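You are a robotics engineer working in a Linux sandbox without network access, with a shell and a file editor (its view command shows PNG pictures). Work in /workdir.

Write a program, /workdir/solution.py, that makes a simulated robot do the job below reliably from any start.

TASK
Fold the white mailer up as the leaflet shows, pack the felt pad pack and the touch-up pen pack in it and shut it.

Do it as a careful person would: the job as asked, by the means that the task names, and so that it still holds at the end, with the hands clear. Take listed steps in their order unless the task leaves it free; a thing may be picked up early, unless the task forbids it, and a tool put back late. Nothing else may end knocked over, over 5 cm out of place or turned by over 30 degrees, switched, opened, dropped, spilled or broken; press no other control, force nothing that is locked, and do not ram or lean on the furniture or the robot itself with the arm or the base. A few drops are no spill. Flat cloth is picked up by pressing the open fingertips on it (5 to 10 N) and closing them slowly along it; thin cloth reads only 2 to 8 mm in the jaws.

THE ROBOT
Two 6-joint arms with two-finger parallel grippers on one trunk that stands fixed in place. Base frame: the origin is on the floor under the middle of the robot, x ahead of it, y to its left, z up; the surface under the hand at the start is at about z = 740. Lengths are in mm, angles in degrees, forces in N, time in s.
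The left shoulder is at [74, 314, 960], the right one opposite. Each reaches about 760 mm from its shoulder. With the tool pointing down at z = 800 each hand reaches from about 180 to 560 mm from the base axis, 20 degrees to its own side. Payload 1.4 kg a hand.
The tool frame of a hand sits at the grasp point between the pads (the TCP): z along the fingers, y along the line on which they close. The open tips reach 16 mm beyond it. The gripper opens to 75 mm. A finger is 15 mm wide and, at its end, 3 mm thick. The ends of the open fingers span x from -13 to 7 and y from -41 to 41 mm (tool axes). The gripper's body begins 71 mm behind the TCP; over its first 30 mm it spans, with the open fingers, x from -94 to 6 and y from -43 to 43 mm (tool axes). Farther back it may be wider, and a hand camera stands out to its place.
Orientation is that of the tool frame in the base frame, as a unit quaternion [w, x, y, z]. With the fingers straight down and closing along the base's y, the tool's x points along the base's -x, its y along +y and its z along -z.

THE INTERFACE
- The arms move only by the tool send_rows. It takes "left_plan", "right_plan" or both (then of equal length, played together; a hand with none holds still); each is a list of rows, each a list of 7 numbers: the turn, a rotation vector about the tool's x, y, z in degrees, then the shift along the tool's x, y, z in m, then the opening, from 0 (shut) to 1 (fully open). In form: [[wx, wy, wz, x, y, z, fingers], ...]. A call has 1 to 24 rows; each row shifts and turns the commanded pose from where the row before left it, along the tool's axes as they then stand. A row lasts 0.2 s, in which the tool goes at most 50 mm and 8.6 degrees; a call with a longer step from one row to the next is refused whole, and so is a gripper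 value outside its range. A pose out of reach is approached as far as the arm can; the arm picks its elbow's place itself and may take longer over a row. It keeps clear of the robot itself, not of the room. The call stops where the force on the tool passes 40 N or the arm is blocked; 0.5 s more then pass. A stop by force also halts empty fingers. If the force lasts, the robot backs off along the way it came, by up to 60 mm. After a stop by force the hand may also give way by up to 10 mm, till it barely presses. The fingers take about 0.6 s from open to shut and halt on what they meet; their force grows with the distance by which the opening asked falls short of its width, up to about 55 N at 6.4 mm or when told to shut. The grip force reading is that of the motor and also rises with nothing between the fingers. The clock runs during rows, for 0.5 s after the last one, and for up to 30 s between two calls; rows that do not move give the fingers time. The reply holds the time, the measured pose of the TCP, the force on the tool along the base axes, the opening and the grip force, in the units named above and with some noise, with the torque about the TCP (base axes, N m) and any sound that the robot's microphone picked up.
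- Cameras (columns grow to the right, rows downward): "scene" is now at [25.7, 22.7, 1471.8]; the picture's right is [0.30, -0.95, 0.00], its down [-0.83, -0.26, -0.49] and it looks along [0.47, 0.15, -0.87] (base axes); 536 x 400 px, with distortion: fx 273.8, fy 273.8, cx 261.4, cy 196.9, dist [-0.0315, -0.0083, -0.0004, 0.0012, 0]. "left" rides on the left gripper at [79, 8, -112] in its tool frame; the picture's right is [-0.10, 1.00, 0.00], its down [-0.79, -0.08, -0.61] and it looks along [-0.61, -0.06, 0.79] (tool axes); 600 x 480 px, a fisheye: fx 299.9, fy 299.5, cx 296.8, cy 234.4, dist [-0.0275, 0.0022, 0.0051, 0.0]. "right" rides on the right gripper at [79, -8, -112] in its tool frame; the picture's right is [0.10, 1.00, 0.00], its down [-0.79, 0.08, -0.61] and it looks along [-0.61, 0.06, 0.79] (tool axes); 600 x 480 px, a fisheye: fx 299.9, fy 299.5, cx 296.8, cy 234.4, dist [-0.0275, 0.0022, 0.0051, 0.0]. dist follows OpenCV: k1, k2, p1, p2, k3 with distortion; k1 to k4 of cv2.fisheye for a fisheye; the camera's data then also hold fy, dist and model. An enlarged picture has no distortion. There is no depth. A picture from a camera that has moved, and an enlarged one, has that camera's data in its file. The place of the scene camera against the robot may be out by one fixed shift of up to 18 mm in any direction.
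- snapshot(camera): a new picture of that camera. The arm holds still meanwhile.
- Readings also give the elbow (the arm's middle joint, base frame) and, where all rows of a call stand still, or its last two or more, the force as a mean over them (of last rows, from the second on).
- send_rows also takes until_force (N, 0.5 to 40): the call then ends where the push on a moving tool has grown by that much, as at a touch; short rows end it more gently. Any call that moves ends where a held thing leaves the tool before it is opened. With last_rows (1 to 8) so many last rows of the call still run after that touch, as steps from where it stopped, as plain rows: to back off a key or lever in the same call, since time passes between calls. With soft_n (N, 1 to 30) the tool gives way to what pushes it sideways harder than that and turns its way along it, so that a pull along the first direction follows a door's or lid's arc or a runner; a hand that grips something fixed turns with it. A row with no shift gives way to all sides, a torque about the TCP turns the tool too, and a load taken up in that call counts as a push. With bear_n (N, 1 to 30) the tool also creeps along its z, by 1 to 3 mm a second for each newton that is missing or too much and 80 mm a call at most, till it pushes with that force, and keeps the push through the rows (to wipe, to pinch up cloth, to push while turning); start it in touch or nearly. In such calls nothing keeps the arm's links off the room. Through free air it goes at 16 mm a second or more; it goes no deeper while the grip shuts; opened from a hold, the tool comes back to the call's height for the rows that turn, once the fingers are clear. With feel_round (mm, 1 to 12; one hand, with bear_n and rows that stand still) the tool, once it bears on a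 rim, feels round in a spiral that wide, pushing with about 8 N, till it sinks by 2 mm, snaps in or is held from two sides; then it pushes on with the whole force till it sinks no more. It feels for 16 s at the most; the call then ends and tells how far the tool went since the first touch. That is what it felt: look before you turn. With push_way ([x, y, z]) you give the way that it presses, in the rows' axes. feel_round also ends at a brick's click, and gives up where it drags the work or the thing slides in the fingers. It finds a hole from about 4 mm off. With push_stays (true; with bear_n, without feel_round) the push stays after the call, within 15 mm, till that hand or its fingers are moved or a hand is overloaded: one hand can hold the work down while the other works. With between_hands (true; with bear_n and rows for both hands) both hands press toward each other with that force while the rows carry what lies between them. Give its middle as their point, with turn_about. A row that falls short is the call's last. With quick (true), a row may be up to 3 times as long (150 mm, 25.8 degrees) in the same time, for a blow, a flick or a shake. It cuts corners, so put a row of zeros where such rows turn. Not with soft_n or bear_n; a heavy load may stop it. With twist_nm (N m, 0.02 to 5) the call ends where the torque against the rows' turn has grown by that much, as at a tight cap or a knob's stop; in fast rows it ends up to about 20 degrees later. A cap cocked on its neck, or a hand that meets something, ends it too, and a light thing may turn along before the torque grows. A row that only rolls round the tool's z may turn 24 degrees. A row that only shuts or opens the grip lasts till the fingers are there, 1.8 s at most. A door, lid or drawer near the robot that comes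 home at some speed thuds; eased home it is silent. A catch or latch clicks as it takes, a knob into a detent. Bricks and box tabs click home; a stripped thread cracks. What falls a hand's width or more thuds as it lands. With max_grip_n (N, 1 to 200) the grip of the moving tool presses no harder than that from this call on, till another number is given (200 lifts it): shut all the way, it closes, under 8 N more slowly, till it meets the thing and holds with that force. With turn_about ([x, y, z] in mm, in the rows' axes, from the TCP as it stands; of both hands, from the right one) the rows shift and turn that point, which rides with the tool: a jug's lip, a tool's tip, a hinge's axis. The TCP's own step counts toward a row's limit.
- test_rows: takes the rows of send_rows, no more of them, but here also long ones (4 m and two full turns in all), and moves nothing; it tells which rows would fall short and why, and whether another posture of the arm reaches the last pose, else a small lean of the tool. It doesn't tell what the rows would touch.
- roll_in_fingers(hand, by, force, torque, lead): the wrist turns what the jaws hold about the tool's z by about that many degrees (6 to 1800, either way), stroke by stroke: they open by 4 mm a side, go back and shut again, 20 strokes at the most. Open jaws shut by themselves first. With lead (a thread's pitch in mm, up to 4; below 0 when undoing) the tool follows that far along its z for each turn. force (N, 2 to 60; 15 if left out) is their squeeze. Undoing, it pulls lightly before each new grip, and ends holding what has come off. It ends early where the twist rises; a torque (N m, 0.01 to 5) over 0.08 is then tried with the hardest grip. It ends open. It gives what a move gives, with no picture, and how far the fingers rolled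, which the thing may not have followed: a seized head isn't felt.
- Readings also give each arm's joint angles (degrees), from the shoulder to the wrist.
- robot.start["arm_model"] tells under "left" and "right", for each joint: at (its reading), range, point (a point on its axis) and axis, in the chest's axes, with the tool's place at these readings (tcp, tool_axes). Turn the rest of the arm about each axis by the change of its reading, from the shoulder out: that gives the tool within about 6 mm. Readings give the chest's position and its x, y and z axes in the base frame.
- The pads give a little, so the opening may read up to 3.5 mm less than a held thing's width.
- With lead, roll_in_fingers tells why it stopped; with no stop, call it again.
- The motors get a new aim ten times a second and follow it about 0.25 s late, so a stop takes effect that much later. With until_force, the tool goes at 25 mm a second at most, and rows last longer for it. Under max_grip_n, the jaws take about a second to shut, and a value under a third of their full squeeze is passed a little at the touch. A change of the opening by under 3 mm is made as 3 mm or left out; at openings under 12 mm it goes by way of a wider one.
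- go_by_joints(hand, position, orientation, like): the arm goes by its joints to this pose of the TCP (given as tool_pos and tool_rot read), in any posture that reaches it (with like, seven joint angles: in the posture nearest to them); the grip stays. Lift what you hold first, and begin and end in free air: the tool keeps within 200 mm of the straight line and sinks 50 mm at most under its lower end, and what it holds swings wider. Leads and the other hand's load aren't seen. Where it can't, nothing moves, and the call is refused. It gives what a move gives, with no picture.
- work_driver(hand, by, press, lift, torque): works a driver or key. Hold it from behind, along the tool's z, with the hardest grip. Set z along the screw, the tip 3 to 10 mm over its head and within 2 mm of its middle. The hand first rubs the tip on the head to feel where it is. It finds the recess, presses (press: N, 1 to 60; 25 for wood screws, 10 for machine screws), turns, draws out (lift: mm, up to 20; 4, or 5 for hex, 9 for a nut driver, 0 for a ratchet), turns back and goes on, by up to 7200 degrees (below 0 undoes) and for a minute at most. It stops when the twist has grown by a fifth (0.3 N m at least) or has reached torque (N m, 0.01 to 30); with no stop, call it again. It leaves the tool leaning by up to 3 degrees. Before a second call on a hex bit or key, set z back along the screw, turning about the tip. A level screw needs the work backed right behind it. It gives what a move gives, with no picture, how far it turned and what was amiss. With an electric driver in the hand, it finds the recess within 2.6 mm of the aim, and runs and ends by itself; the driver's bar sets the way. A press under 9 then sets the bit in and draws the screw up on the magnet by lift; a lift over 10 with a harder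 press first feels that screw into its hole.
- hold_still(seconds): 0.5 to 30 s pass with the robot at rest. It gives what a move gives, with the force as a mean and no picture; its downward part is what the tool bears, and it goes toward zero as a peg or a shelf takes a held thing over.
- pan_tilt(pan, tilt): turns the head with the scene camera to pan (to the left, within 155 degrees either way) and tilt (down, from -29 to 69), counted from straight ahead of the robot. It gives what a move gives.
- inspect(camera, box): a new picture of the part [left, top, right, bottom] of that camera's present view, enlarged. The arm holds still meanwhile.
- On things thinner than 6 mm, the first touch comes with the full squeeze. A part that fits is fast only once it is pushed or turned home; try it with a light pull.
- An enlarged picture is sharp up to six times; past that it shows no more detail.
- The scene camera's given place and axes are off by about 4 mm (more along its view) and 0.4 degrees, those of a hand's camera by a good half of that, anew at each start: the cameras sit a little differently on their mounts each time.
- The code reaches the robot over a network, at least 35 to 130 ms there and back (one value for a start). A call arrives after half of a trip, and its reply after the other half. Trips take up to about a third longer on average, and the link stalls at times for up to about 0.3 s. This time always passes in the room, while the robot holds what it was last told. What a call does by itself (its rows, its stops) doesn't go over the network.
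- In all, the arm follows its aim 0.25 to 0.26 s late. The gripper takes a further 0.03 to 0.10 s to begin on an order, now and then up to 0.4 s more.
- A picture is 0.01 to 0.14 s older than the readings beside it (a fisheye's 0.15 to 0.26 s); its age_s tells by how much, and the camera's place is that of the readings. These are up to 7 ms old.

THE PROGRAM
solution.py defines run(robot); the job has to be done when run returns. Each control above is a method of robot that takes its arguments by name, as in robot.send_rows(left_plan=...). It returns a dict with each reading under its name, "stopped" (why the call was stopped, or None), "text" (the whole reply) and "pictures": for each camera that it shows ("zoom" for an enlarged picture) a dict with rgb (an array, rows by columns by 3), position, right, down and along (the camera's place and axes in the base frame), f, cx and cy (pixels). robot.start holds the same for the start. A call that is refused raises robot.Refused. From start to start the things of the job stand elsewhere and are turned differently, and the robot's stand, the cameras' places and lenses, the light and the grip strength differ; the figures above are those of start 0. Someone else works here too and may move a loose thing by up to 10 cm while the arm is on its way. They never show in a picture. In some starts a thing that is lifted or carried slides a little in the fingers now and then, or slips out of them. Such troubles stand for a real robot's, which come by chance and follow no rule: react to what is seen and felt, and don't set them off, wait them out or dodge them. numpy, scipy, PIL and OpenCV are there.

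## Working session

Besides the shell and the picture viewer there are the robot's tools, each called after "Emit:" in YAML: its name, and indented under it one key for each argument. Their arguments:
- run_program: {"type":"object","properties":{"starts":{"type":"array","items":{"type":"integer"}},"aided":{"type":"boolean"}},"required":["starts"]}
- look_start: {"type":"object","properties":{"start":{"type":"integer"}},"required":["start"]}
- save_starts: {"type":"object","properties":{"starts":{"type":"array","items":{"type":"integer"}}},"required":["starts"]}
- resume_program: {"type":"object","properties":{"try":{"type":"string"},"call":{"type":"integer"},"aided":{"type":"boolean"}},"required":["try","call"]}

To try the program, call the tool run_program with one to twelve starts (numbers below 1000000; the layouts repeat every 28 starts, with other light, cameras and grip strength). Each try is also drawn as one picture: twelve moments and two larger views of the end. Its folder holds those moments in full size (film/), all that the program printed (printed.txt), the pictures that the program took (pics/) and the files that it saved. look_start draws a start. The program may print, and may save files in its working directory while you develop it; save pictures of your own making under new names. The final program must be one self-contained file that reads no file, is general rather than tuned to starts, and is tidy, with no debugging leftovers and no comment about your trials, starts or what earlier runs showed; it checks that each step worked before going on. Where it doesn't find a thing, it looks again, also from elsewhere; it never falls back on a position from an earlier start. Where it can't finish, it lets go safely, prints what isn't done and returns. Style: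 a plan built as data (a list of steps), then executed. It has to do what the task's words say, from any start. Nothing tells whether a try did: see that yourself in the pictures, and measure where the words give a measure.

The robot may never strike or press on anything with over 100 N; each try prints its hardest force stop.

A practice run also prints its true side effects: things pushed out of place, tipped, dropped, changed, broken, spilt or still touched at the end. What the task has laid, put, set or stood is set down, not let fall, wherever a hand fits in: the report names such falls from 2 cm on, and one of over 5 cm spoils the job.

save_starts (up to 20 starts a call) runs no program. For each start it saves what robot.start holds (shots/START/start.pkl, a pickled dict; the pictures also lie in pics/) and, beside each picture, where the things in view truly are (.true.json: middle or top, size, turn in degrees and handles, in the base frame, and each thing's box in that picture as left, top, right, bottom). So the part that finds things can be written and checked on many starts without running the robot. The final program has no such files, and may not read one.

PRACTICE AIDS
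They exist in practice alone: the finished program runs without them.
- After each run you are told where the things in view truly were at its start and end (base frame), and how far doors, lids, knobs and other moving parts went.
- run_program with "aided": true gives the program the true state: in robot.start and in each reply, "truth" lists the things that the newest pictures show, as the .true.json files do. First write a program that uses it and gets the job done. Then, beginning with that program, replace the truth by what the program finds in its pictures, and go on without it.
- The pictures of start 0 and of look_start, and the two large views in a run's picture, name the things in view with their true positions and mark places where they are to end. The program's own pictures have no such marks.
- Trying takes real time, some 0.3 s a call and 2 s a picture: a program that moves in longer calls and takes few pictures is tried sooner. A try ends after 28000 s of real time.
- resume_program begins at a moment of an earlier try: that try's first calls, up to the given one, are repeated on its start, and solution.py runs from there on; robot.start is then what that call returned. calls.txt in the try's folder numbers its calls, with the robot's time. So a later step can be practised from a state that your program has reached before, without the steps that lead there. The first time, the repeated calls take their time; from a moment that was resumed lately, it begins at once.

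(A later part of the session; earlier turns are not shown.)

```bash
cd /workdir/dev; cat geo.py body.py dry.py mk.py aided.py; cat /tmp/x.py
```

```text
import collections
import contextlib
import heapq
import itertools
import re
import numpy as np
import cv2
from scipy.ndimage import map_coordinates
from scipy.optimize import least_squares, nnls
from scipy.spatial.transform import Rotation

HANDS = ('left', 'right')
X, Y, Z = np.eye(3)
DOWN = np.diag([-1., 1., -1.])


# ---------------------------------------------------------------- geometry
def rot(axis, deg):
    axis = np.asarray(axis, float)
    return turn(axis / np.linalg.norm(axis) * deg)


def turn(vec):
    """Rotation matrix of a rotation vector in degrees."""
    return cv2.Rodrigues(np.radians(np.asarray(vec, float)))[0]


def turn_of(R):
    return np.degrees(Rotation.from_matrix(R).as_rotvec())


def pose(p=(0, 0, 0), R=None):
    T = np.eye(4)
    T[:3, 3] = p
    if R is not None:
        T[:3, :3] = R
    return T


def inv(T):
    return pose(-T[:3, :3].T @ T[:3, 3], T[:3, :3].T)


def at(T, P):
    return np.asarray(P, float) @ T[:3, :3].T + T[:3, 3]


def hinge(point, axis, deg):
    R = rot(axis, deg)
    return pose(point - R @ point, R)


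def unit(v):
    v = np.asarray(v, float)
    return v / (np.linalg.norm(v, axis=-1, keepdims=True) + 1e-12)


def wrap(deg):
    return (deg + 180) % 360 - 180


def along(t, keys, *values):
    """Each list of values, interpolated at t."""
    return [np.interp(t, keys, v) for v in values]


def gap(A, B):
    """Shift (mm) and turn (degrees), in base axes, that lead from pose A to pose B."""
    return B[:3, 3] - A[:3, 3], turn_of(B[:3, :3] @ A[:3, :3].T)


def blend(A, B, t):
    d, w = gap(A, B)
    return pose(A[:3, 3] + d * t, turn(w * t) @ A[:3, :3])


def nudge(T, v):
    """Pose T shifted by v[:3] and turned about its own origin by v[3:], in base axes."""
    return pose(T[:3, 3] + v[:3], turn(v[3:]) @ T[:3, :3])


def tool(azimuth, dip, roll=0):
    """Fingers pointing along an azimuth, dipped below level; at roll 0 the camera is underneath."""
    return rot([0, 0, 1], azimuth) @ rot([0, 1, 0], dip - 90) @ DOWN @ rot([0, 0, 1], roll)


# ---------------------------------------------------------------- the mailer
# Its frame lies in the middle of the floor panel: x toward the lid, y to the left, z up.
CARD = 3.0


def mailer_panels():
    """name: (parent, point on the crease, crease axis, outline of the flat panel)"""
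    def both(half):
        return half + [(x, -y) for x, y in half[::-1]]
    ear = [(54.5, 89.5), (54.5, 133), (58, 136.6), (91.5, 136.6), (106, 111.5), (107.2, 89.5)]
    wing = [(112, 81), (113.3, 90), (116.5, 98), (122.8, 107), (135, 118), (153.5, 130.3), (184.5, 130.3),
            (202, 81)]
    inner = [(48.7, 158), (46, 212.9), (9.5, 212.9), (8, 215.7)]
    panels = {
        'floor': ('table', (51.5, 0), (0, 1), both([(-51.5, 93), (51.5, 93)])),
        'front': ('floor', (-51.5, 0), (0, 1), both([(-98.4, 0), (-99.9, 5.5), (-103.9, 9.5), (-109.4, 11),
                                                     (-109.4, 90.1), (-51.5, 90.1)])[:-1]),
        'back': ('table', (51.5, 0), (0, -1), both([(51.5, 90.1), (109.5, 90.1)])),
        'lid': ('back', (109.5, 0), (0, -1), both([(109.5, 82.4), (208.4, 82.4)])),
        'tuck': ('lid', (208.4, 0), (0, -1), both([(208.4, 77.1), (238, 77.1), (246, 75.5), (253.5, 71),
                                                   (258.2, 63.5), (259.8, 55)])),
    }
    for side, s in (('left ', 1), ('right ', -1)):
        for name, parent, y, outline in (
                ('front ear', 'front', 89.5, [(-x, y) for x, y in ear]),
                ('back ear', 'back', 89.5, ear),
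                ('wing', 'lid', 81, wing),
                ('outer', 'floor', 93, [(-53, 93), (-53, 151), (53, 151), (53, 93)]),
                ('top', side + 'outer', 151, [(-49, 151), (-48.7, 158), (48.7, 158), (49, 151)]),
                ('inner', side + 'top', 158, inner + [(-x, y) for x, y in inner[::-1]])):
            panels[side + name] = (parent, (0, s * y), (s, 0), [(u, s * v) for u, v in outline])
    out = {}
    for name, (parent, point, axis, outline) in panels.items():
        outline = np.array(outline, float)
        if cv2.contourArea(outline.astype('f4'), True) < 0:
            outline = outline[::-1]
        out[name] = (parent, np.array([*point, 0.]), np.array([*axis, 0.]), outline)
    return out


PANELS = mailer_panels()


def panel_poses(T, folds):
    """Pose of each panel's flat coordinates, for the mailer's pose T and the folds in degrees."""
    poses = {}
    for name, (parent, point, axis, _) in PANELS.items():
        poses[name] = poses.get(parent, T) @ hinge(point, axis, folds.get(name, 0))
    return poses


def edge_samples(step=4.0):
    """Points along the cut edges: (panel, place in the flat blank, outward normal)."""
    samples = []
    loops = [(name, p[3]) for name, p in PANELS.items()]
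    loops += [('floor', np.array([(-10.8, y - 2.2), (-10.8, y + 2.2), (10.8, y + 2.2), (10.8, y - 2.2)]))
              for y in (-86.2, 86.2)]
    for k, (name, loop) in enumerate(loops):
        for a, b in zip(loop, np.roll(loop, -1, 0)):
            length = np.linalg.norm(b - a)
            if length < 4:
                continue
            normal = np.array([b[1] - a[1], a[0] - b[0]]) / length
            n = max(1, round(length / step))
            for t in (np.arange(n) + .5) / n:
                p = a + (b - a) * t
                joined = k < len(PANELS) and any(
                    cv2.pointPolygonTest(other[3].astype('f4'), tuple(p + normal * .7), False) >= 0
                    for other in PANELS.values())
                if not joined:
                    samples.append((list(PANELS).index(name), (*p, 0), (*normal, 0)))
    return [np.array(column) for column in zip(*samples)]


EDGE_PANEL, EDGE_POINT, EDGE_NORMAL = edge_samples()


# ---------------------------------------------------------------- cameras
def camera_pose(pic):
    return pose(pic['position'], Rotation.from_matrix(np.c_[pic['right'], pic['down'], pic['along']]).as_matrix())


def project(pic, C, P):
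    """Pixels of base points P in a picture whose camera stands at pose C."""
    x, y, z = np.moveaxis(at(inv(C), P), -1, 0)
    if pic.get('model') == 'fisheye':
        r = np.hypot(x, y) + 1e-9
        t = np.arctan2(r, z)
        k = pic['dist']
        g = t * (1 + k[0] * t ** 2 + k[1] * t ** 4 + k[2] * t ** 6 + k[3] * t ** 8) / r
        x, y = x * g, y * g
    else:
        z = np.maximum(z, 1)
        x, y = x / z, y / z
        if 'dist' in pic:
            k1, k2, p1, p2, k3 = pic['dist']
            r2 = np.minimum(x * x + y * y, 2.5)
            g = 1 + k1 * r2 + k2 * r2 ** 2 + k3 * r2 ** 3
            x, y = x * g + 2 * p1 * x * y + p2 * (r2 + 2 * x * x), y * g + p1 * (r2 + 2 * y * y) + 2 * p2 * x * y
    return np.stack([x * pic['f'] + pic['cx'], y * pic.get('fy', pic['f']) + pic['cy']], -1)


def rays(pic, C, uv):
    """Unit directions, in base axes, of the pixels uv."""
    uv = np.asarray(uv, float).reshape(-1, 1, 2)
    K = np.array([[pic['f'], 0, pic['cx']], [0, pic.get('fy', pic['f']), pic['cy']], [0, 0, 1]])
    undo = cv2.fisheye.undistortPoints if pic.get('model') == 'fisheye' else cv2.undistortPoints
    xy = undo(uv, K, np.array(pic.get('dist', [0.] * 5), float))[:, 0]
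    return unit(np.c_[xy, np.ones(len(xy))]) @ C[:3, :3].T


def on_level(pic, C, uv, z):
    d = rays(pic, C, uv)
    return C[:3, 3] + d * ((z - C[2, 3]) / d[:, 2:])


def sample(image, uv):
    return map_coordinates(image, [uv[..., 1], uv[..., 0]], order=1, mode='nearest')
"""Offline design tool: convex parts of the arms, clearances, drawing."""
import numpy as np, cv2
from scipy.spatial import ConvexHull,cKDTree
from geo import *
def cube(x,y,z): return np.array(list(itertools.product(x,y,z)),float)
def cyl(a,b,r,n=10):
    a,b=np.array(a,float),np.array(b,float); d=unit(b-a); u=unit(np.cross(d,[.3,.5,.8])); v=np.cross(d,u)
    ring=np.array([u*np.cos(t)+v*np.sin(t) for t in np.arange(n)*2*np.pi/n])*r/np.cos(np.pi/n)**.5
    return np.r_[a+ring,b+ring]
class Hull:
    def __init__(s,V):
        h=ConvexHull(V); s.V=V; eq=np.unique(h.equations.round(4),axis=0); s.N,s.d=eq[:,:3],eq[:,3]
        s.faces=[]
        for n,d in zip(s.N,s.d):
            P=V[np.abs(V@n+d)<.05]
            if len(P)<3: continue
            c=P.mean(0); u=unit(P[0]-c); v=np.cross(n,u); s.faces.append((P[np.argsort(np.arctan2((P-c)@v,(P-c)@u))],n))
        pts=[V]
        for P,n in s.faces:
            for a,b in zip(P,np.roll(P,-1,0)):
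                k=int(np.linalg.norm(a-b)/6)+1; pts.append(a+(b-a)*np.arange(k)[:,None]/k)
        s.P=np.unique(np.concatenate(pts).round(1),axis=0); s.tree=cKDTree(s.P); s.c=V.mean(0); s.r=np.linalg.norm(V-s.c,axis=1).max()
    def sd(s,P): return (P@s.N.T+s.d).max(1)
def finger(sg):
    m=np.array([1,sg,1])
    a=np.array([[6,0,16],[-6,0,16],[6,3,16],[-6,3,16],[6,0,-20],[-30,0,-20],[6,10,-20],[-12,15,-20],[-30,5,-20]],float)
    b=np.array([[6,0,-20],[-30,0,-20],[6,10,-20],[-12,15,-20],[-30,5,-20],[6,0,-56],[6,22,-56],[-30,26,-56],[-86,0,-52],[-86,12,-56]],float)
    return Hull(a*m),Hull(b*m),Hull(cube((-90,6),(0,26),(-54,-71))*m)
FING={s:finger(s) for s in(1,-1)}
BODY=Hull(cube((-94,6),(-43,43),(-71,-90))); MOT=Hull(cyl((-44,0,-90),(-44,0,-195),29)); LUG=Hull(cube((-90,-70),(-14,14),(-88,-112)))
CAM={s:Hull(np.r_[(cube((-12,12),(-12,12),(-22,2))@rot([0,1,0],-38).T)+[79,8*s,-112]]) for s in(1,-1)}
STALK={s:Hull(cyl((-15,0,-122),(85,8*s,-122),6,4)) for s in(1,-1)}
M5=Hull(cyl((0,0,30),(0,0,97),30)); BR=Hull(cube((-30,70),(-32,32),(22,45))); J4=Hull(cube((40,100),(-34,34),(-30,40)))
_c={}
def bar(L,r):
    k=(round(L),r)
    if k not in _c: _c[k]=Hull(cyl((0,0,0),(0,0,k[0]),r,8))
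    return _c[k]
def frame(p,z,x=(.3,.5,.8)):
    z=unit(z); y=unit(np.cross(z,x)); return pose(p,np.c_[np.cross(y,z),y,z])
def parts(arm,q,w,chain=None):
    T,ax,pt=(chain or arm.true_chain)(q); s=arm.side; out=[]
    for sg in(1,-1):
        F=T@pose([0,sg*w/2,0])
        out+=[(n+'+-'[sg<0],h,F) for n,h in zip(('tip','finger','carriage'),FING[sg])]
    out+=[('body',BODY,T),('motor',MOT,T),('lug',LUG,T),('cam',CAM[s],T),('stalk',STALK[s],T)]
    W=at(T,[-44,0,-166]); F=frame(W,pt[4]-W,pt[3]-W)
    out+=[('m5',M5,F),('bracket',BR,F),('j4',J4,F)]
    d=pt[3]-pt[2]; d-=ax[2]*(d@ax[2]); up=unit(np.cross(ax[2],d)); up*=np.sign(up@(pt[2]-pt[1])); e=pt[3]-d+up*60
    for n,a,b,r in(('fore',pt[3],e,36),('upper',pt[2],pt[1],45)): out.append((n,bar(np.linalg.norm(b-a),r),frame(a,b-a)))
    return out
def slab(name):
    o=PANELS[name][3]; o=o.astype('f4')
    lo,hi=o.min(0),o.max(0); G=np.array([(x,y) for x in np.arange(lo[0]+1,hi[0],5) for y in np.arange(lo[1]+1,hi[1],5) if cv2.pointPolygonTest(o,(float(x),float(y)),False)>0]).reshape(-1,2)
    E=np.concatenate([a+(b-a)*np.arange(int(np.linalg.norm(a-b)/2)+1)[:,None]/(int(np.linalg.norm(a-b)/2)+1) for a,b in zip(o,np.roll(o,-1,0))])
    P=np.r_[G,E]; return np.c_[P,np.zeros(len(P))],Hull(np.r_[np.c_[o,np.full(len(o),1.5)],np.c_[o,np.full(len(o),-1.5)]].astype(float))
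SLAB={n:slab(n) for n in PANELS}
def vs_box(ps,B,folds,lim=25):
    out={}
    for n,T in panel_poses(B,folds).items():
        P,H=SLAB[n]; c=at(T,H.c)
        for m,h,F in ps:
            if np.linalg.norm(c-at(F,h.c))>H.r+h.r+lim: continue
            X=inv(F)@T; d=min(h.sd(at(X,P)).min()-1.5,H.sd(at(inv(X),h.P)).min())
            if d<lim: out[m,n]=d
    return out
def vs_parts(pa,pb,lim=40):
    out={}
    for m,h,F in pa:
        for n,g,G in pb:
            if np.linalg.norm(at(G,g.c)-at(F,h.c))>g.r+h.r+lim: continue
            X=inv(F)@G; d=min(h.sd(at(X,g.P)).min(),g.sd(at(inv(X),h.P)).min())
            if 0<d<lim: d=max(d,min(d*2.5,h.tree.query(at(X,g.P))[0].min()-4))
            if d<lim: out[m,n]=d
    return out
def vs_table(ps,lim=25):
    return {(m,'table'):d for m,h,F in ps for d in[at(F,h.V)[:,2].min()-740] if d<lim}
def worst(d,k=4): return ' '.join(f'{a}/{b}:{v:.0f}' for (a,b),v in sorted(d.items(),key=lambda t:t[1])[:k])
def draw(items,eye_az,eye_el,centre,scale=1.2,size=(520,420)):
    """items: (hull, pose, colour); z-buffered orthographic view"""
    d=-np.array([np.cos(np.radians(eye_el))*np.cos(np.radians(eye_az)),np.cos(np.radians(eye_el))*np.sin(np.radians(eye_az)),np.sin(np.radians(eye_el))])
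    r=unit(np.cross(d,[0,0,1])) if abs(eye_el)<89 else np.array([0,-1.,0]); dn=np.cross(d,r); M=np.array([r,dn,d])
    im=np.full((size[1],size[0],3),(150,185,215),'u1'); Z=np.full(im.shape[:2],1e9); X,Y=np.meshgrid(np.arange(size[0]),np.arange(size[1]))
    for h,T,col in items:
        for P,n in h.faces:
            n=M@T[:3,:3]@n
            if n[2]>-.02: continue
            Q=(at(T,P)-centre)@M.T*scale+[size[0]/2,size[1]/2,0]
            x0,y0=np.maximum(Q[:,:2].min(0).astype(int)-1,0); x1,y1=np.minimum(Q[:,:2].max(0).astype(int)+2,size)
            if x1<=x0 or y1<=y0: continue
            m=np.zeros((y1-y0,x1-x0),'u1'); U=(Q[:,:2]-[x0,y0]).round().astype('i4'); cv2.fillPoly(m,[U],1); cv2.polylines(m,[U],True,2)
            z=np.clip(Q[0,2]-(n[0]*(X[y0:y1,x0:x1]-Q[0,0])+n[1]*(Y[y0:y1,x0:x1]-Q[0,1]))/n[2],Q[:,2].min(),Q[:,2].max())
            ok=(m>0)&(z<Z[y0:y1,x0:x1]); Z[y0:y1,x0:x1][ok]=z[ok]
            c=np.array(col)*(.55+.45*abs(n@unit([.3,.6,.75]))); sub=im[y0:y1,x0:x1]; sub[ok]=c; sub[ok&(m==2)]=c*.6
    return im
def scene(B,folds,*arms):
    it=[(SLAB[n][1],T,(255,255,255)) for n,T in panel_poses(B,folds).items()]
    for ps,col in zip(arms,((230,140,90),(90,110,230))): it+=[(h,F,col) for m,h,F in ps if m!='upper']
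    return it
"""dry.py first last [x y yaw] [s:start] [p:rows] [l:limit]: clearances along the plan, offline"""
import sys,pickle,inspect,json,numpy as np,cv2,body
exec(''.join(open(f'/workdir/dev/{n}.py').read() for n in('geo','arm','flat','see','track','push')))
for n in('prep','ops','main'): exec(compile(open(f'/workdir/dev/{n}.py').read(),n,'exec'))
np.set_printoptions(precision=0,suppress=True,linewidth=170)
opt=lambda k,d:([v[2:] for v in sys.argv[1:] if v[:2]==k+':']+[d])[0]
a=[v for v in sys.argv[1:] if ':' not in v]; first,last=int(a[0]),int(a[1]); cx,cy,yaw=map(float,a[2:5]) if len(a)>2 else(440,20,0)
want=[int(k) for k in opt('p','-1').split(',')]; LIM=float(opt('l',6)); S=opt('s',None)
exec(opt('x','pass'))
class Robot: start=pickle.load(open(f'/workdir/shots/{S or 6}/start.pkl','rb'))
job=Job(Robot); job.box=job.place=on_table(cx,cy,yaw); job.leaflet=np.array([cx+90,cy-195]); job.edge=200; state={'tilt':0.}; queue=[]; row=0; step=-1; ims=[]; LOW=[]
job.packs={'felt pad pack':on_table(cx-20,cy-405,40,748.5),'pen pack':on_table(cx-20,cy+405,70,748.5)}
if S:
    th={t['name']:t for c in('left','right','scene') for t in json.load(open(f'/workdir/shots/{S}/pics/000_{c}.true.json'))['things']}
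    job.box=on_table(*th['white mailer']['centre'][:2],th['white mailer']['yaw']+90)
    job.packs={k:on_table(*th[n]['centre'][:2],th[n]['yaw'],748.5) for k,n in(('felt pad pack',)*2,('pen pack','touch-up pen pack'))}
    pic=Robot.start['pictures']['scene']; v=View(pic,camera_pose(pic)); job.edge=spot_table_edge(v); job.leaflet=spot_leaflet(v,job.box,job.edge)
    job.leaflet=np.array([job.edge+300.,-110])
    while off_leaflet(job.leaflet,at(job.box,EDGE_POINT))<40 and job.leaflet[0]<job.edge+400: job.leaflet+=[5,-10]
    if S=='10': job.leaflet=np.array([544,-107.])
    job.place=on_table(np.median([job.edge+128,434,job.leaflet[0]-100]),max(20,job.leaflet[1]+195)); print('START',S,'edge',job.edge,'leaflet',job.leaflet,'place',job.place[:2,3])
HP='tip finger carriage body motor lug cam stalk'.split()
ROOM=[('chest',body.Hull(body.cube((-70,125),(-230,230),(860,915))),np.eye(4)),('plate',body.Hull(body.cube((-70,125),(-420,420),(880,905))),np.eye(4)),
      ('leaflet',body.Hull(np.array([(x,y,z) for y in(0,-420) for x,z in((0,0),(134,265),(193,0))],float)),pose([*job.leaflet,740]))]
def note(self,paths,k,n):
    new={}
    for p in paths.values():
        if k<len(p) and isinstance(p[k],tuple): new.update(next((v for v in p[k] if isinstance(v,dict)),{}))
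    old=dict(state); state.update(new)
    queue.extend({key:old.get(key,0)+(v-old.get(key,0))*t for key,v in state.items()} for t in np.arange(1,n+1)/n)
def play(self,plans,**kw):
    global row
    near={}; n=max(map(len,plans.values())); r0=row; margin=(99,'')
    for i in range(n):
        for a,p in plans.items(): a.goal_q,a.grip,a.push=p[i]; a.q=a.goal_q; a.reading=a.chain(a.q)[0]; a.width=a.grip if a.grip or not HELD.get(a) else PACKS[HELD[a]][1]
        st=dict(queue[min(i,len(queue)-1)]); row+=1
        if not first<=step<=last: continue
        if LIM<-10:
            for a in plans: m=np.minimum(a.q-a.range[:,0]-[0,0,22,0,6,0],a.range[:,1]-a.q); margin=min(margin,(m.min(),f'{a.name[0]}J{m.argmin()+1}'))
            continue
        B=job.box
        if st['tilt']: B=B@hinge(np.array([51.5,0,0]),Y,st['tilt']); st['back']=max(st['tilt'],st.get('back',0))
        ps={a:body.parts(a,a.goal_q,a.width) for a in self.arms.values()}
        for a,T in REL.items(): ps[a].append(('pack',PK[HELD[a]],a.goal@T))
        d=body.vs_parts(*ps.values(),36); d={k:v-(8 if all(n.rstrip('+-') in HP for n in k) else 28) for k,v in d.items()}
        d={('L'+k[0],'R'+k[1]):v for k,v in d.items()}
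        for a in ps:
            if a not in plans and not BOTH: continue
            e={**body.vs_box(ps[a],B,st,LIM),**body.vs_table(ps[a]),**body.vs_parts([p for p in ps[a] if p[0]!='upper'],ROOM+[(k[:3],PK[k],T) for k,T in job.packs.items() if k!=HELD.get(a)],20)}
            d.update({(a.name[0].upper()+m,t):v for (m,t),v in e.items() if not((m[:3]=='tip' and t not in('leaflet','fel','pen') and PLAN[step][1].__name__!='pack_in' or m in('pack','tip+','tip-') and t in('table','floor')) and v>-2.5)})
            m=np.minimum(a.q-a.range[:,0],a.range[:,1]-a.q); margin=min(margin,(m.min(),f'{a.name[0]}J{m.argmin()+1}'))
        for k,v in d.items():
            if v<LIM and v<near.get(k,(99,))[0]: near[k]=(v,row)
        if row in want:
            it=body.scene(B,st,*ps.values())+[(PK[k],T,(0,200,0)) for k,T in job.packs.items() if k not in HELD.values()]; ims.append(np.hstack([body.draw(it,az,el,job.box[:3,3]+[0,0,70],1.0,(500,380)) for az,el in((180,12),(180,90),(110,15))])); cv2.putText(ims[-1],str(row),(3,15),0,.5,0)
    queue.clear()
    if getattr(self,'strain',0)>1.5 and first<=step<=last: print('   STRAIN',[f.filename[0]+str(f.lineno) for f in inspect.stack() if f.filename in('ops','prep')][-1],margin[1],round(self.strain))
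    self.strain=0
    best={}
    for (m,t),(v,r) in sorted(near.items(),key=lambda t:t[1]): best.setdefault((m[0],t.rstrip('+-')),f'{m}/{t}:{v:.0f}@{r}')
    if LIM>-10 and (near or margin[0]<5): print(f'   {[f.filename[0]+str(f.lineno) for f in inspect.stack() if f.filename in("ops","prep")][-1]} rows {r0+1}-{row}:',' '.join(list(best.values())[:5]),f'{margin[1]} margin {margin[0]:.0f}' if margin[0]<5 else '')
BOTH=opt('b',0); HELD,REL={},{}; PK={k:body.Hull(body.cube(*[(-v/2,v/2) for v in s])) for k,s in PACKS.items()}
Rig.note,Rig.play=note,play; Rig.call=lambda *a,**k:{}
Arm.now=property(lambda a:a.goal); Job.sight=lambda s,a,**k:a.sightings.append(0) or True
Job.find_blank=lambda s,*a,**k:s.clear_view(); Job.survey=lambda s:s.clear_view(); Job.find_pack=lambda s,n,a:s.packs[n]; Job.pack_in_hand_view=lambda s,a,n:s.packs[n]
_take,_stroke,_pull=Job.take,Pusher.plan,Job.pull_in
def take(s,a,n,w): HELD[a]=n; way=_take(s,a,n,w); REL[a]=inv(a.goal)@s.packs[n]; return way
def pull(s,a,p): print('   pull in'); _pull(s,a,p); s.packs[HELD[a]]=pose(-90*unit((p[:3,3]-a.points[0])*[1,1,0]))@p
def stroke(s,B,G):
    import time; t=time.time(); p=_stroke(s,B,G); n=len(p[job.left])-2
    job.next=next(r[n] for r,m,h in s.strokes(B,G,min(25,s.room(B)-2,s.room(G)-2)) if len(r)>n and all(np.allclose(tips_at(h[a][1][n+1],h[a][0]),p[a][-1]) for a in p))
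    print('   stroke to',job.next[:2,3],round(heading(job.next)),'e%d'%min(job.ease(a,[raised(q[0],50),*q,raised(q[-1],60)]) for a,q in p.items()),'%.0fs'%(time.time()-t)); return p
def log(s,tag,*a):
    if tag[:6]=='stroke': s.box=s.next
    if tag=='shove': s.packs['felt pad pack']=pose([9,0,0])@s.packs['felt pad pack']
    if tag in('down','set'):
        for arm in list(REL): T=arm.goal@REL.pop(arm); s.packs[HELD[arm]]=on_table(*T[:2,3],heading(T),748.5+3*(tag=='set')); 
Job.take,Pusher.plan,Job.log,Job.pull_in=take,stroke,log,pull
Job.see_packs=lambda s:0
Job.look=lambda s,**k:s.folds.update({k:v for k,v in state.items() if k!='tilt'})
try:
    for step,(_,name,args,*_) in list(enumerate(PLAN))[:last+1]:
        name=name.__name__
        if step<first and step in(1,4,5)+(2,3)*(not S): continue
        if step>=first and not S: print(step,name,args,'row',row)
        HELD.clear()
        if name=='park' and job.parked(args[0]): continue
        getattr(job,name)(*[job.rig.arms.get(a,a) for a in args])
        job.look()
except Trouble as e: print('TROUBLE',e,[f.filename+str(f.lineno) for f in inspect.trace() if f.filename in('ops','prep')])
if ims: cv2.imwrite('/tmp/m.png',np.vstack(ims))
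"""mk.py [run number] [first step] [last step] [state]: build the aided practice program"""
import sys,glob,base64,zlib,pickle
a=sys.argv[1:]; run=a[0] if a else '-'; first=int(a[1]) if len(a)>1 else 0; last=int(a[2]) if len(a)>2 else 99
st=''
if run!='-':
    f=glob.glob(f'/workdir/runs/0{run.replace(".","_start")}{"" if "." in run else "_*"}/state{a[3] if len(a)>3 else first}.pkl')[0]; raw=open(f,'rb').read(); st=base64.b64encode(zlib.compress(raw)).decode(); print(f.split('/')[-2],'call',pickle.loads(raw)['calls'])
s=''.join(open(f'/workdir/dev/{n}.py').read() for n in('geo','arm','flat','see','track','dbg','push','prep','ops','main','aided'))+f'STATE={st!r}; FIRST={first}; LAST={last}; VERBOSE=False; PICS=True\n'
open('/workdir/solution.py','w').write(s); compile(s,'s','exec')


# ================================================================ practice only: the truth is logged, never used
DATA,LOG,SEEN=[],[],{}
def _record(job,tag):
    r=job.rig.reply; th=truth(r); job.true_folds.update({k:t['now'] for k,t in th.items() if 'now' in t}); job.true=true_box(r,job.true)
    DATA.append(dict(call=job.rig.calls,step=job.step,tag=tag,folds=dict(job.true_folds),seen=[k for k in th if k in PANELS],box=job.gauge@job.true,prior=(job.box,dict(job.folds)),levelling=job.eyes.levelling,wood=job.eyes.whole.wood,
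        arms={n:(a.true_chain(a.q),a.width) for n,a in job.rig.arms.items()},packs={k:(t['centre'],t['yaw'],t.get('tilt')) for k,t in th.items() if k[-4:]=='pack'},gauge=job.gauge,slack=job.slack(),loose=job.asked))
    pickle.dump(DATA,open('data.pkl','wb'))
_zoom=Eyes.zoom
def _zoomed(self,*a,**k):
    v=_zoom(self,*a,**k)
    if AIDED and JOB.step>5: _record(JOB,JOB.tag)
    return v
Eyes.zoom=_zoomed
def _log(self,tag,pic=False):
    if tag[:2]=='==':
        LOG.append(f'{tag} ({self.step}) call {self.rig.calls}')
        if self.tries: print('again',self.step)
        return
    if isinstance(pic,Arm):
        a=pic; pic=False; N=inv(self.box)@a.now; w=a.width/2
        tag+=f" tips {at(N,[6,w,TIP]).round(1)} {at(N,[6,-w,TIP]).round(1)} F{a.force.round()}"
        if VERBOSE: self.rig.snapshot(a)
    if (pic and PICS or tag[:7]=='trouble') and self.step>5:
        self.tag=tag; self.eyes.zoom(np.concatenate([at(T,o[1,:,:3]) for T,o in zip(panel_poses(self.box,{**self.folds,**self.true_folds}).values(),FACES)]))
    o=' '.join(f"{a.name[0]}{at(inv(self.box)@a.now,END).round().astype(int)}w{a.width:.0f}" for a in self.rig.moved if at(a.now,END)[2]<920 and self.box is not None)
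    LOG.append(f"  {self.rig.calls} {tag}: {news(self)} | {o}"); open('log.txt','w').write('\n'.join(LOG))
def news(self):
    now=fine(self.rig.reply).split(); seen=SEEN.copy(); SEEN.update({re.match('[a-z]+=|.',w).group():w for w in now})
    return ' '.join(w for w in now if w not in seen.values())
_play=Rig.play
def _played(self,plans,**k):
    self.moved=list(plans); return _play(self,plans,**k)
Rig.play=_played
def short(k): return ''.join(w[0] for w in k.split()) if ' ' in k else k
def brief(f): return ' '.join(f"{short(k)}={v:.0f}" for k,v in f.items() if abs(v)>1.5)
_look=Job.look
def _looked(self,**loose):
    self.tag,self.asked='look',loose or self.loose; free=[*self.slack(),*self.asked]; _look(self,**loose); o=''
    if AIDED:
        d,w=gap(self.gauge@self.true,self.box); bad=[k for k in free if k in DATA[-1]['seen'] and abs(self.folds[k]-self.true_folds[k])>{'front':3,'back':4,'lid':8,'outer':5,'top':99,'inner':99,'tuck':25}.get(k.split()[-1],9)]
        if bad or np.abs(d).max()>3.5 or abs(w[2])>1.2: o=f" OFF {np.r_[d[:2],w[2]]} "+' '.join(f'{short(k)}={self.true_folds[k]:.0f}' for k in bad)
    LOG.append(f'  {self.rig.calls} look {self.box[:2,3]} {heading(self.box):.1f} q{self.eyes.agreement:.2f} {brief({k:self.folds[k] for k in free})}{o}')
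Job.log,Job.look,Job.tag,Job.asked=_log,_looked,'',{}
_find=Bench.find_blank
def _found(self,level=False):
    _find(self,level)
    if AIDED: self.true=true_box(self.rig.reply); self.gauge=self.box@inv(self.true)
    LOG.append(f'  blank {self.box[:2,3]} {heading(self.box):.1f}')
Bench.find_blank=_found
_pack=Bench.find_pack
def _packed(self,n,a):
    T=_pack(self,n,a); LOG.append(f'  {n} {T[:2,3]} {heading(T):.0f}'); return T
Bench.find_pack=_packed
_sight=Bench.sight
def _sighted(self,a,**k):
    self.rig.settle(); N=a.now; ok=_sight(self,a,**k); LOG.append(f'  sight {a.name} {ok} {gap(N,a.now)[0]} {gap(N,a.now)[1]}'); return ok
Bench.sight=_sighted
_call=Rig.call
def _counted(self,c,**k):
    self.calls+=1; r=_call(self,c,**k)
    extra={k for k in set(r)-KNOWN if not any(w in k for w in('stops so far','stopped in','joints allow','mean force','times; it','taken'))}
    if extra or r.get('stopped'): LOG.append(f"    {self.calls} {({k:str(r[k])[:80] for k in extra})} {r.get('stopped')}")
    return r
KNOWN={h+k for h in HANDS for k in('_tool_pos','_tool_rot','_force','_moment','_gripper_width','_grasp_force','_joint angles','_elbow')}|{'time','text','stopped','pictures','truth','chest position','chest axes','head pan, tilt'}
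Rig.call=_counted; Rig.calls=0; Rig.moved=[]
def dump(job):
    e=job.eyes
    return {'arms':{n:a.__dict__ for n,a in job.rig.arms.items()},'job':{k:v for k,v in job.__dict__.items() if k not in('rig','left','right','eyes','holds')},
            'holds':{a.name:v for a,v in job.holds.items()},'eyes':e and ({k:v for k,v in e.whole.pic.items() if k!='rgb'},e.levelling,e.whole.wood,(e.scenery*15).round().astype('u1')),'calls':job.rig.calls}
def restore(robot,st):
    job=Job.__new__(Job); rig=job.rig=Rig.__new__(Rig); rig.robot=robot; rig.reply=robot.start; rig.arms={}; rig.heard=set(); rig.moved=[]
    for n,d in st['arms'].items(): rig.arms[n]=Arm.__new__(Arm); rig.arms[n].__dict__.update(d)
    job.left=rig.left=rig.arms['left']; job.right=rig.right=rig.arms['right']; job.__dict__.update(st['job']); rig.calls=st['calls']
    job.holds={a:st.get('holds',{}).get(n) for n,a in rig.arms.items()}
    e=job.eyes=Eyes.__new__(Eyes); pic,e.levelling,wood,sc=st['eyes']; e.scenery=sc/np.float32(15); e.rig=rig; e.whole=e.view({**pic,'rgb':np.full((400,536,3),200,'u1')},wood)
    return job
def run(robot):
    global JOB,AIDED
    AIDED='truth' in robot.start
    if STATE: job=restore(robot,pickle.loads(zlib.decompress(base64.b64decode(STATE))))
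    else: job=Job(robot); job.true_folds={}
    JOB=job
    try:
        for k,step in list(enumerate(PLAN))[FIRST:LAST]:
            pickle.dump(dump(job),open(f'state{k}.pkl','wb')); job.step=k
            if not carry_out(job,step): print('NOT DONE',k,step.title); break
            if k==0: LOG.append(f'  edge {job.edge} leaflet {job.leaflet} place {job.place[:2,3]}')
        else: pickle.dump(dump(job),open(f'state{k+1}.pkl','wb'))
    finally: open('log.txt','w').write('\n'.join(LOG))
    print('end call',job.rig.calls,'looks off:',sum('OFF' in l for l in LOG),brief(job.true_folds or job.folds))
_go=Bench.go
def _stepgo(self,arm,*w,**k):
    if len(w)!=14: return _go(self,arm,*w,**k)
    for i in range(0,14,2):
        _go(self,arm,*w[i:i+2],**{**k,'rest':0}); self.log(f'q{arm.q.round()} g{(arm.goal_q-arm.q).round()}',True)
    raise SystemExit
Bench.go=_stepgo
_run=run
def run(robot):
    try: _run(robot)
    except SystemExit: pass
```

```bash
cd /workdir/dev; cat arm.py; sed -n 1,75p prep.py
```

```text
# ---------------------------------------------------------------- the arms
JOINTS = [0, 1, 3, 4, 5, 6]
TIP = 16.0
END = (0, 0, TIP)
OPENING = 75.0


class Trouble(Exception):
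    """A step did not work."""


class Arm:
    """One arm: its joints, what was last commanded, and how its true pose differs from its readings."""
    # Joint offsets, sag per N m, and the shift of the arm's foot: expected values and spreads.
    USUAL = np.array([0, 0, 0, 0, 0, 0, .08, .5, 1, 0, 0, 0])
    SPREAD = np.array([1.5, 2.5, 3, 4, 3, 3, .1, .3, .7, 9, 9, 7])
    STIFFNESS = np.array([4, 6, 3.7, .3, .28, .15])  # N m per degree
    astray = False

    def __init__(self, name, start):
        model = start['arm_model'][name]
        self.name, self.side = name, 1 if name == 'left' else -1
        self.chest = pose(start['chest position'])
        self.zero, self.range, self.points, self.axes = (
            np.array(model[key], float)[JOINTS] for key in ('at', 'range', 'point', 'axis'))
        self.axes = unit(self.axes)
        self.home = pose(model['tcp'], Rotation.from_matrix(np.array(model['tool_axes']).T).as_matrix())
        self.errors = self.USUAL.copy()
        self.sightings = []
        self.read(start)
        self.local_q, self.local = self.q, np.zeros(6)
        self.mount = inv(self.reading) @ camera_pose(start['pictures'][name])
        self.grip, self.astray = self.width, False
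        self.let_be()

    def let_be(self):
        self.command, self.command_q, self.goal_q, self.push = self.reading, self.q, self.q, np.zeros(3)

    def read(self, reply):
        w, *xyz = reply[self.name + '_tool_rot']
        self.reading = pose(reply[self.name + '_tool_pos'], Rotation.from_quat([*xyz, w]).as_matrix())
        self.q = np.array(reply[self.name + '_joint angles'], float)[JOINTS]
        self.width = reply[self.name + '_gripper_width']
        self.force = np.array(reply[self.name + '_force'])

    def chain(self, q):
        """Tool pose, and each joint's axis and point, at the joint angles q."""
        T, axes, points = self.chest, [], []
        for angle, point, axis in zip(q - self.zero, self.points, self.axes):
            axes.append(T[:3, :3] @ axis)
            points.append(at(T, point))
            T = T @ hinge(point, axis, angle)
        return T @ self.home, np.array(axes), np.array(points)

    def true_chain(self, q, errors=None):
        near = np.exp(-np.sum(((q - self.local_q) / [25, 25, 40, 40, 40, 70]) ** 2)) if errors is None else 0
        errors = self.errors if errors is None else errors
        T, axes, points = self.chain(q)
        centres = np.r_[(points[1:4] + points[2:5]) / 2, points[5:], [at(T, [-44, 0, -85])]]
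        weights = np.array([11.8, 8.8, 4.4, 3.9, 6.9])
        q = q + errors[:6]
        for j in (1, 2, 3):
            lever = weights[j - 1:] @ (centres[j - 1:] - points[j]) / 1000
            q[j] += errors[5 + j] * (lever[0] * axes[j, 1] - lever[1] * axes[j, 0])
        T, axes, points = self.chain(q)
        return nudge(pose(errors[9:]) @ T, self.local * near), axes, points + errors[9:]

    def truly(self, q, reading, errors=None):
        return self.true_chain(q, errors)[0] @ inv(self.chain(q)[0]) @ reading

    @property
    def now(self):
        return self.truly(self.q, self.reading)

    @property
    def goal(self):
        return self.true_chain(self.goal_q)[0]

    def give(self, q, push):
        """How far the soft joints must be commanded beyond q for the fingertips to exert this force."""
        T, axes, points = self.chain(q)
        return np.cross(axes, at(T, [0, 0, TIP]) - points) @ push / 1000 / self.STIFFNESS

    def solve(self, T, q):
        """Joint readings near q that put the tool truly at T, and by how much (mm and degrees) they miss it.
        At the end of its reach the hand leans, rather than that the fingertips fall short."""
        low, high = self.range[:, 0] + [2, 2, 24, 2, 8, 2], self.range[:, 1] - 2
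        for _ in range(25):
            here, axes, points = self.true_chain(q)
            d, w = at(T, END) - at(here, END), gap(here, T)[1]
            J, free = np.r_[np.radians(np.cross(axes, at(here, END) - points)).T, axes.T * .5], np.ones(6, bool)
            for _ in range(2):
                step = np.linalg.solve((J * free).T @ (J * free) + .005 * np.eye(6), (J * free).T @ np.r_[d, w * .5])
                free &= np.where(step < 0, q > low, q < high)
            if np.abs(step).max() < .01:
                break
            q = np.clip(q + step * min(1, 20 / np.abs(step).max()), low, high)
        return q, np.linalg.norm(np.r_[d, w])

    def postures(self, poses):
        """Joint readings that take the tool through these poses, as far as they are within reach."""
        q, miss = self.solve(poses[0], np.array([10., 40, 100, 0, 80, 0]))
        if miss > .5:
            q = np.r_[q[:5], -.8 * q[5]]
        for T in poses:
            q, miss = self.solve(T, q)
            if miss > .5:
                return
            yield q

    def margin(self, q):
        """Degrees to the nearest stop of a joint, or to a stretched elbow."""
        return (np.abs(self.range - q[:, None]).min(1) - [0, 0, 15, 0, 0, 0]).min()

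    def learn(self, camera, weight=1.0):
        """Take in where the hand's camera truly stood at the present readings."""
        self.sightings.append((self.q, self.reading, camera @ inv(self.mount), weight))

        def misfit(x):
            rows = [(x - self.USUAL) / self.SPREAD]
            for q, reading, seen, w in self.sightings:
                d, t = gap(self.truly(q, reading, x), seen)
                rows.append(np.r_[d / .9, t / .3] * w)
            return np.concatenate(rows)
        self.errors = least_squares(misfit, self.errors, x_scale=self.SPREAD, loss='soft_l1', f_scale=2,
                                    max_nfev=6).x
        self.local_q = self.q
        self.local = .8 * np.concatenate(gap(self.truly(self.q, self.reading, self.errors), self.sightings[-1][2]))


class Rig:
    """Both arms, moved along waypoints given as true poses."""

    def __init__(self, robot):
        self.robot = robot
        self.arms = {name: Arm(name, robot.start) for name in HANDS}
        self.left, self.right = self.arms['left'], self.arms['right']
        self.reply, self.heard = robot.start, set()

    def call(self, control, **arguments):
        self.reply = getattr(self.robot, control)(**arguments)
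        self.heard.update(re.findall(r'\w+', self.reply.get('heard', '')))
        if 'left_tool_pos' in self.reply:
            for arm in self.arms.values():
                arm.read(self.reply)
        return self.reply

    def note(self, *_):
        pass

    def move(self, paths, speed=20.0, spin=6.0, rest=0, **options):
        """paths: for each moving arm a list of waypoints. A waypoint is a pose, an opening in mm, a force in N
        (as a list) that the fingertips are to exert, a tuple of these, or None."""
        track = {arm: [(arm.goal, arm.grip, arm.push)] for arm in paths}
        for k in range(max(map(len, paths.values()))):
            ends, n = {}, 1
            for arm, path in paths.items():
                T, grip, push = before = track[arm][-1]
                item = path[k] if k < len(path) else None
                for part in item if isinstance(item, tuple) else (item,):
                    if isinstance(part, np.ndarray):
                        T = part
                    elif isinstance(part, list):
                        push = np.array(part, float)
                    elif isinstance(part, (int, float)):
                        grip = part
                ends[arm] = T, grip, push
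                d, w = gap(before[0], T)
                n = max(n, np.linalg.norm(d) / speed, np.linalg.norm(w) / spin, abs(grip - before[1]) / 25,
                        np.linalg.norm(push - before[2]) / 5)
            n = int(np.ceil(n - 1e-3))
            self.note(paths, k, n)
            for arm in paths:
                (A, a, f), (B, b, g) = track[arm][-1], ends[arm]
                track[arm] += [(blend(A, B, t), a + (b - a) * t, f + (g - f) * t) for t in np.arange(1, n + 1) / n]
        plans = {}
        for arm, steps in track.items():
            q, plans[arm] = arm.goal_q, []
            for T, grip, push in steps[1:] + steps[-1:] * rest:
                q, miss = arm.solve(T, q)
                if miss > 16:
                    raise Trouble(f'the {arm.name} arm does not reach {T[:3, 3].round()} (joints {q.round()})')
                self.strain = max(getattr(self, 'strain', 0), miss)
                plans[arm].append((q, grip, push))
        return self.play(plans, **options)

    def travel(self, routes, **options):
        """Go through free air by the joints, which never runs into their stops.
        routes: for each moving arm a list of joint readings."""
        plans = {}
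        for arm, route in routes.items():
            corners = np.array([arm.goal_q, *route])
            rows = np.r_[0, np.abs(np.diff(corners, axis=0) / [3, 3, 3.5, 5, 5, 6]).max(1).cumsum()]
            plans[arm] = corners, rows
        n = int(max(rows[-1] for _, rows in plans.values())) + 1
        self.note({}, 0, n)
        stopped = self.play({arm: [(np.array(along(rows[-1] * k / n, rows, *corners.T)), arm.grip, np.zeros(3))
                                   for k in range(1, n + 1)] for arm, (corners, rows) in plans.items()}, **options)
        for arm in routes:
            self.anchor(arm)
        return stopped

    def settle(self):
        """Wait till the arms are at rest."""
        for _ in range(4):
            before = {arm: arm.q for arm in self.arms.values()}
            if all(np.abs(arm.goal_q - q).max() < 1.5 for arm, q in before.items()):
                return
            self.call('hold_still', seconds=.6)
            if all(np.abs(arm.q - q).max() < .15 for arm, q in before.items()):
                return

    def snapshot(self, arm):
        self.settle()
        return self.call('snapshot', camera=arm.name)['pictures'][arm.name]

    def play(self, plans, carrying=False, **options):
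        """Send lists of (joint readings, opening, force), one row each. Tells why it stopped, if it did."""
        while any(plans.values()):
            rows = {}
            for arm, plan in plans.items():
                rows[arm.name + '_plan'] = []
                for arm.goal_q, arm.grip, arm.push in plan[:24]:
                    arm.command_q = arm.goal_q + arm.give(arm.goal_q, arm.push)
                    T = arm.chain(arm.command_q)[0]
                    d, w = gap(arm.command, T)
                    T = blend(arm.command, T, 1 / max(1, np.linalg.norm(d) / 49, np.linalg.norm(w) / 8.5))
                    step, arm.command = inv(arm.command) @ T, T
                    row = [*turn_of(step[:3, :3]), *step[:3, 3] / 1000, np.clip(arm.grip / OPENING, 0, 1)]
                    rows[arm.name + '_plan'].append([float(v) for v in row])
            aims = {arm: arm.command for arm in plans}
            reply, done = self.call('send_rows', **rows, **options), 24
            stopped = reply['stopped']
            for arm in plans:
                short = next((reply[key] for key in reply if key.startswith(arm.name + ' hand out of reach')), None)
                if stopped or short:
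                    arm.let_be()
                    arm.astray = not reply['stopped']
                if short and np.linalg.norm(gap(arm.reading, aims[arm])[0]) > 20:
                    stopped = short
            if stopped:
                if carrying or 'left the tool' not in stopped:
                    return stopped
                done = min(int(re.search(r'row (\d+)', stopped).group(1)), min(map(len, plans.values())) - 1)
            plans = {arm: plan[done:] for arm, plan in plans.items()}
        return None

    def anchor(self, arm):
        """After a row fell short the commanded pose is not known exactly; in free air, name it anew."""
        if arm.astray:
            x, y, z, w = Rotation.from_matrix(arm.command[:3, :3]).as_quat()
            self.call('go_by_joints', hand=arm.name, position=arm.command[:3, 3].tolist(), orientation=[w, x, y, z],
                      like=np.insert(arm.q, 2, 0).tolist())
            arm.astray = False


# ---------------------------------------------------------------- the work
MIRROR = np.diag([1., -1, 1, 1])
GRASP_HEIGHT = 8
SIGHTS = [(-70, 130, 130, 50, 80, 0), (-20, 110, 90, 85, 55, 0), (-30, 100, 80, 80, 50, 70),
          (-70, 110, 80, 20, 55, 0), (-50, 110, 80, 50, 55, -60)]


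def lowest(R, opening):
    """The corner of the fingertips that is lowest in this orientation."""
    corners = np.array([[x, y, TIP] for x in (-6, 6) for y in (-opening / 2, opening / 2)])
    height = corners @ R[2]
    return corners[height < height.min() + .01].mean(0)


def grasps(pack, dip, offset=0.):
    """The two poses that take a pack by its long sides, with the fingers leaning only along it."""
    return [tips_at([*at(pack, -way * offset * X)[:2], TABLE + GRASP_HEIGHT], tool(heading(pack) + 90 - 90 * way, dip))
            for way in (1, -1)]


def carried(start, end, spin, n=7):
    """Poses from start to the place end, turned by spin about the upright on the way."""
    return [pose(start[:3, 3] + (end - start[:3, 3]) * t, rot(Z, spin * t) @ start[:3, :3])
            for t in np.linspace(0, 1, n)]


class Bench:
    """Finding the things, and bringing them to where both hands can work on them."""

    def __init__(self, robot):
        self.rig = Rig(robot)
        self.left, self.right = self.rig.left, self.rig.right
        self.eyes = self.box = self.place = self.edge = None
        self.leaflet = np.array([490., -100])
        self.packs, self.calibrations = {}, 0

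    def other(self, arm):
        return self.left if arm is self.right else self.right

    def move(self, paths, **options):
        stopped = self.rig.move(paths, **options)
        if stopped:
            raise Trouble(stopped)

    def go(self, arm, *waypoints, **options):
        self.move({arm: list(waypoints)}, **options)

    def clearance(self, arm, q):
        """How far the hand and forearm are from the leaflet in this posture."""
        T, _, points = arm.true_chain(q)
        return min(off_leaflet(self.leaflet, at(T, HAND)), off_leaflet(self.leaflet, [points[2:5].mean(0), *points[2:5]]) - 45)

    def ease(self, arm, poses):
        """The least margin to the joints' stops (degrees) and the leaflet (mm) at these poses; -1 if out of reach."""
        margins = [min(arm.margin(q), self.clearance(arm, q) - 10) for q in arm.postures(poses)]
        return min(margins) if len(margins) == len(poses) else -1

    def free_route(self, arm, goal):
        """Joint readings through which the arm gets to this pose, if need be by way of places nearer the robot."""
        drawn = [pose([min(T[0, 3], 390), T[1, 3], max(T[2, 3], 860)], T[:3, :3]) for T in (arm.goal, goal)]
        first, second, end = ([*arm.postures([T])] for T in (*drawn, goal))
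        if not end:
            raise Trouble(f'the {arm.name} arm does not reach {goal[:3, 3].round()}')

        def room(route):
            steps = [q for a, b in zip([arm.goal_q, *route], route) for q in np.linspace(a, b, 12)]
            return [min(self.clearance(arm, q), at(arm.true_chain(q)[0], HAND)[:, 2].min() - TABLE) for q in steps]
        for route in (end, second + end, first + end, first + second + end):
            rooms = room(route)
            if min(rooms) > min(30, rooms[0] - 4, rooms[-1] - 4):
                return route
        raise Trouble(f'the {arm.name} arm finds no free way')
```

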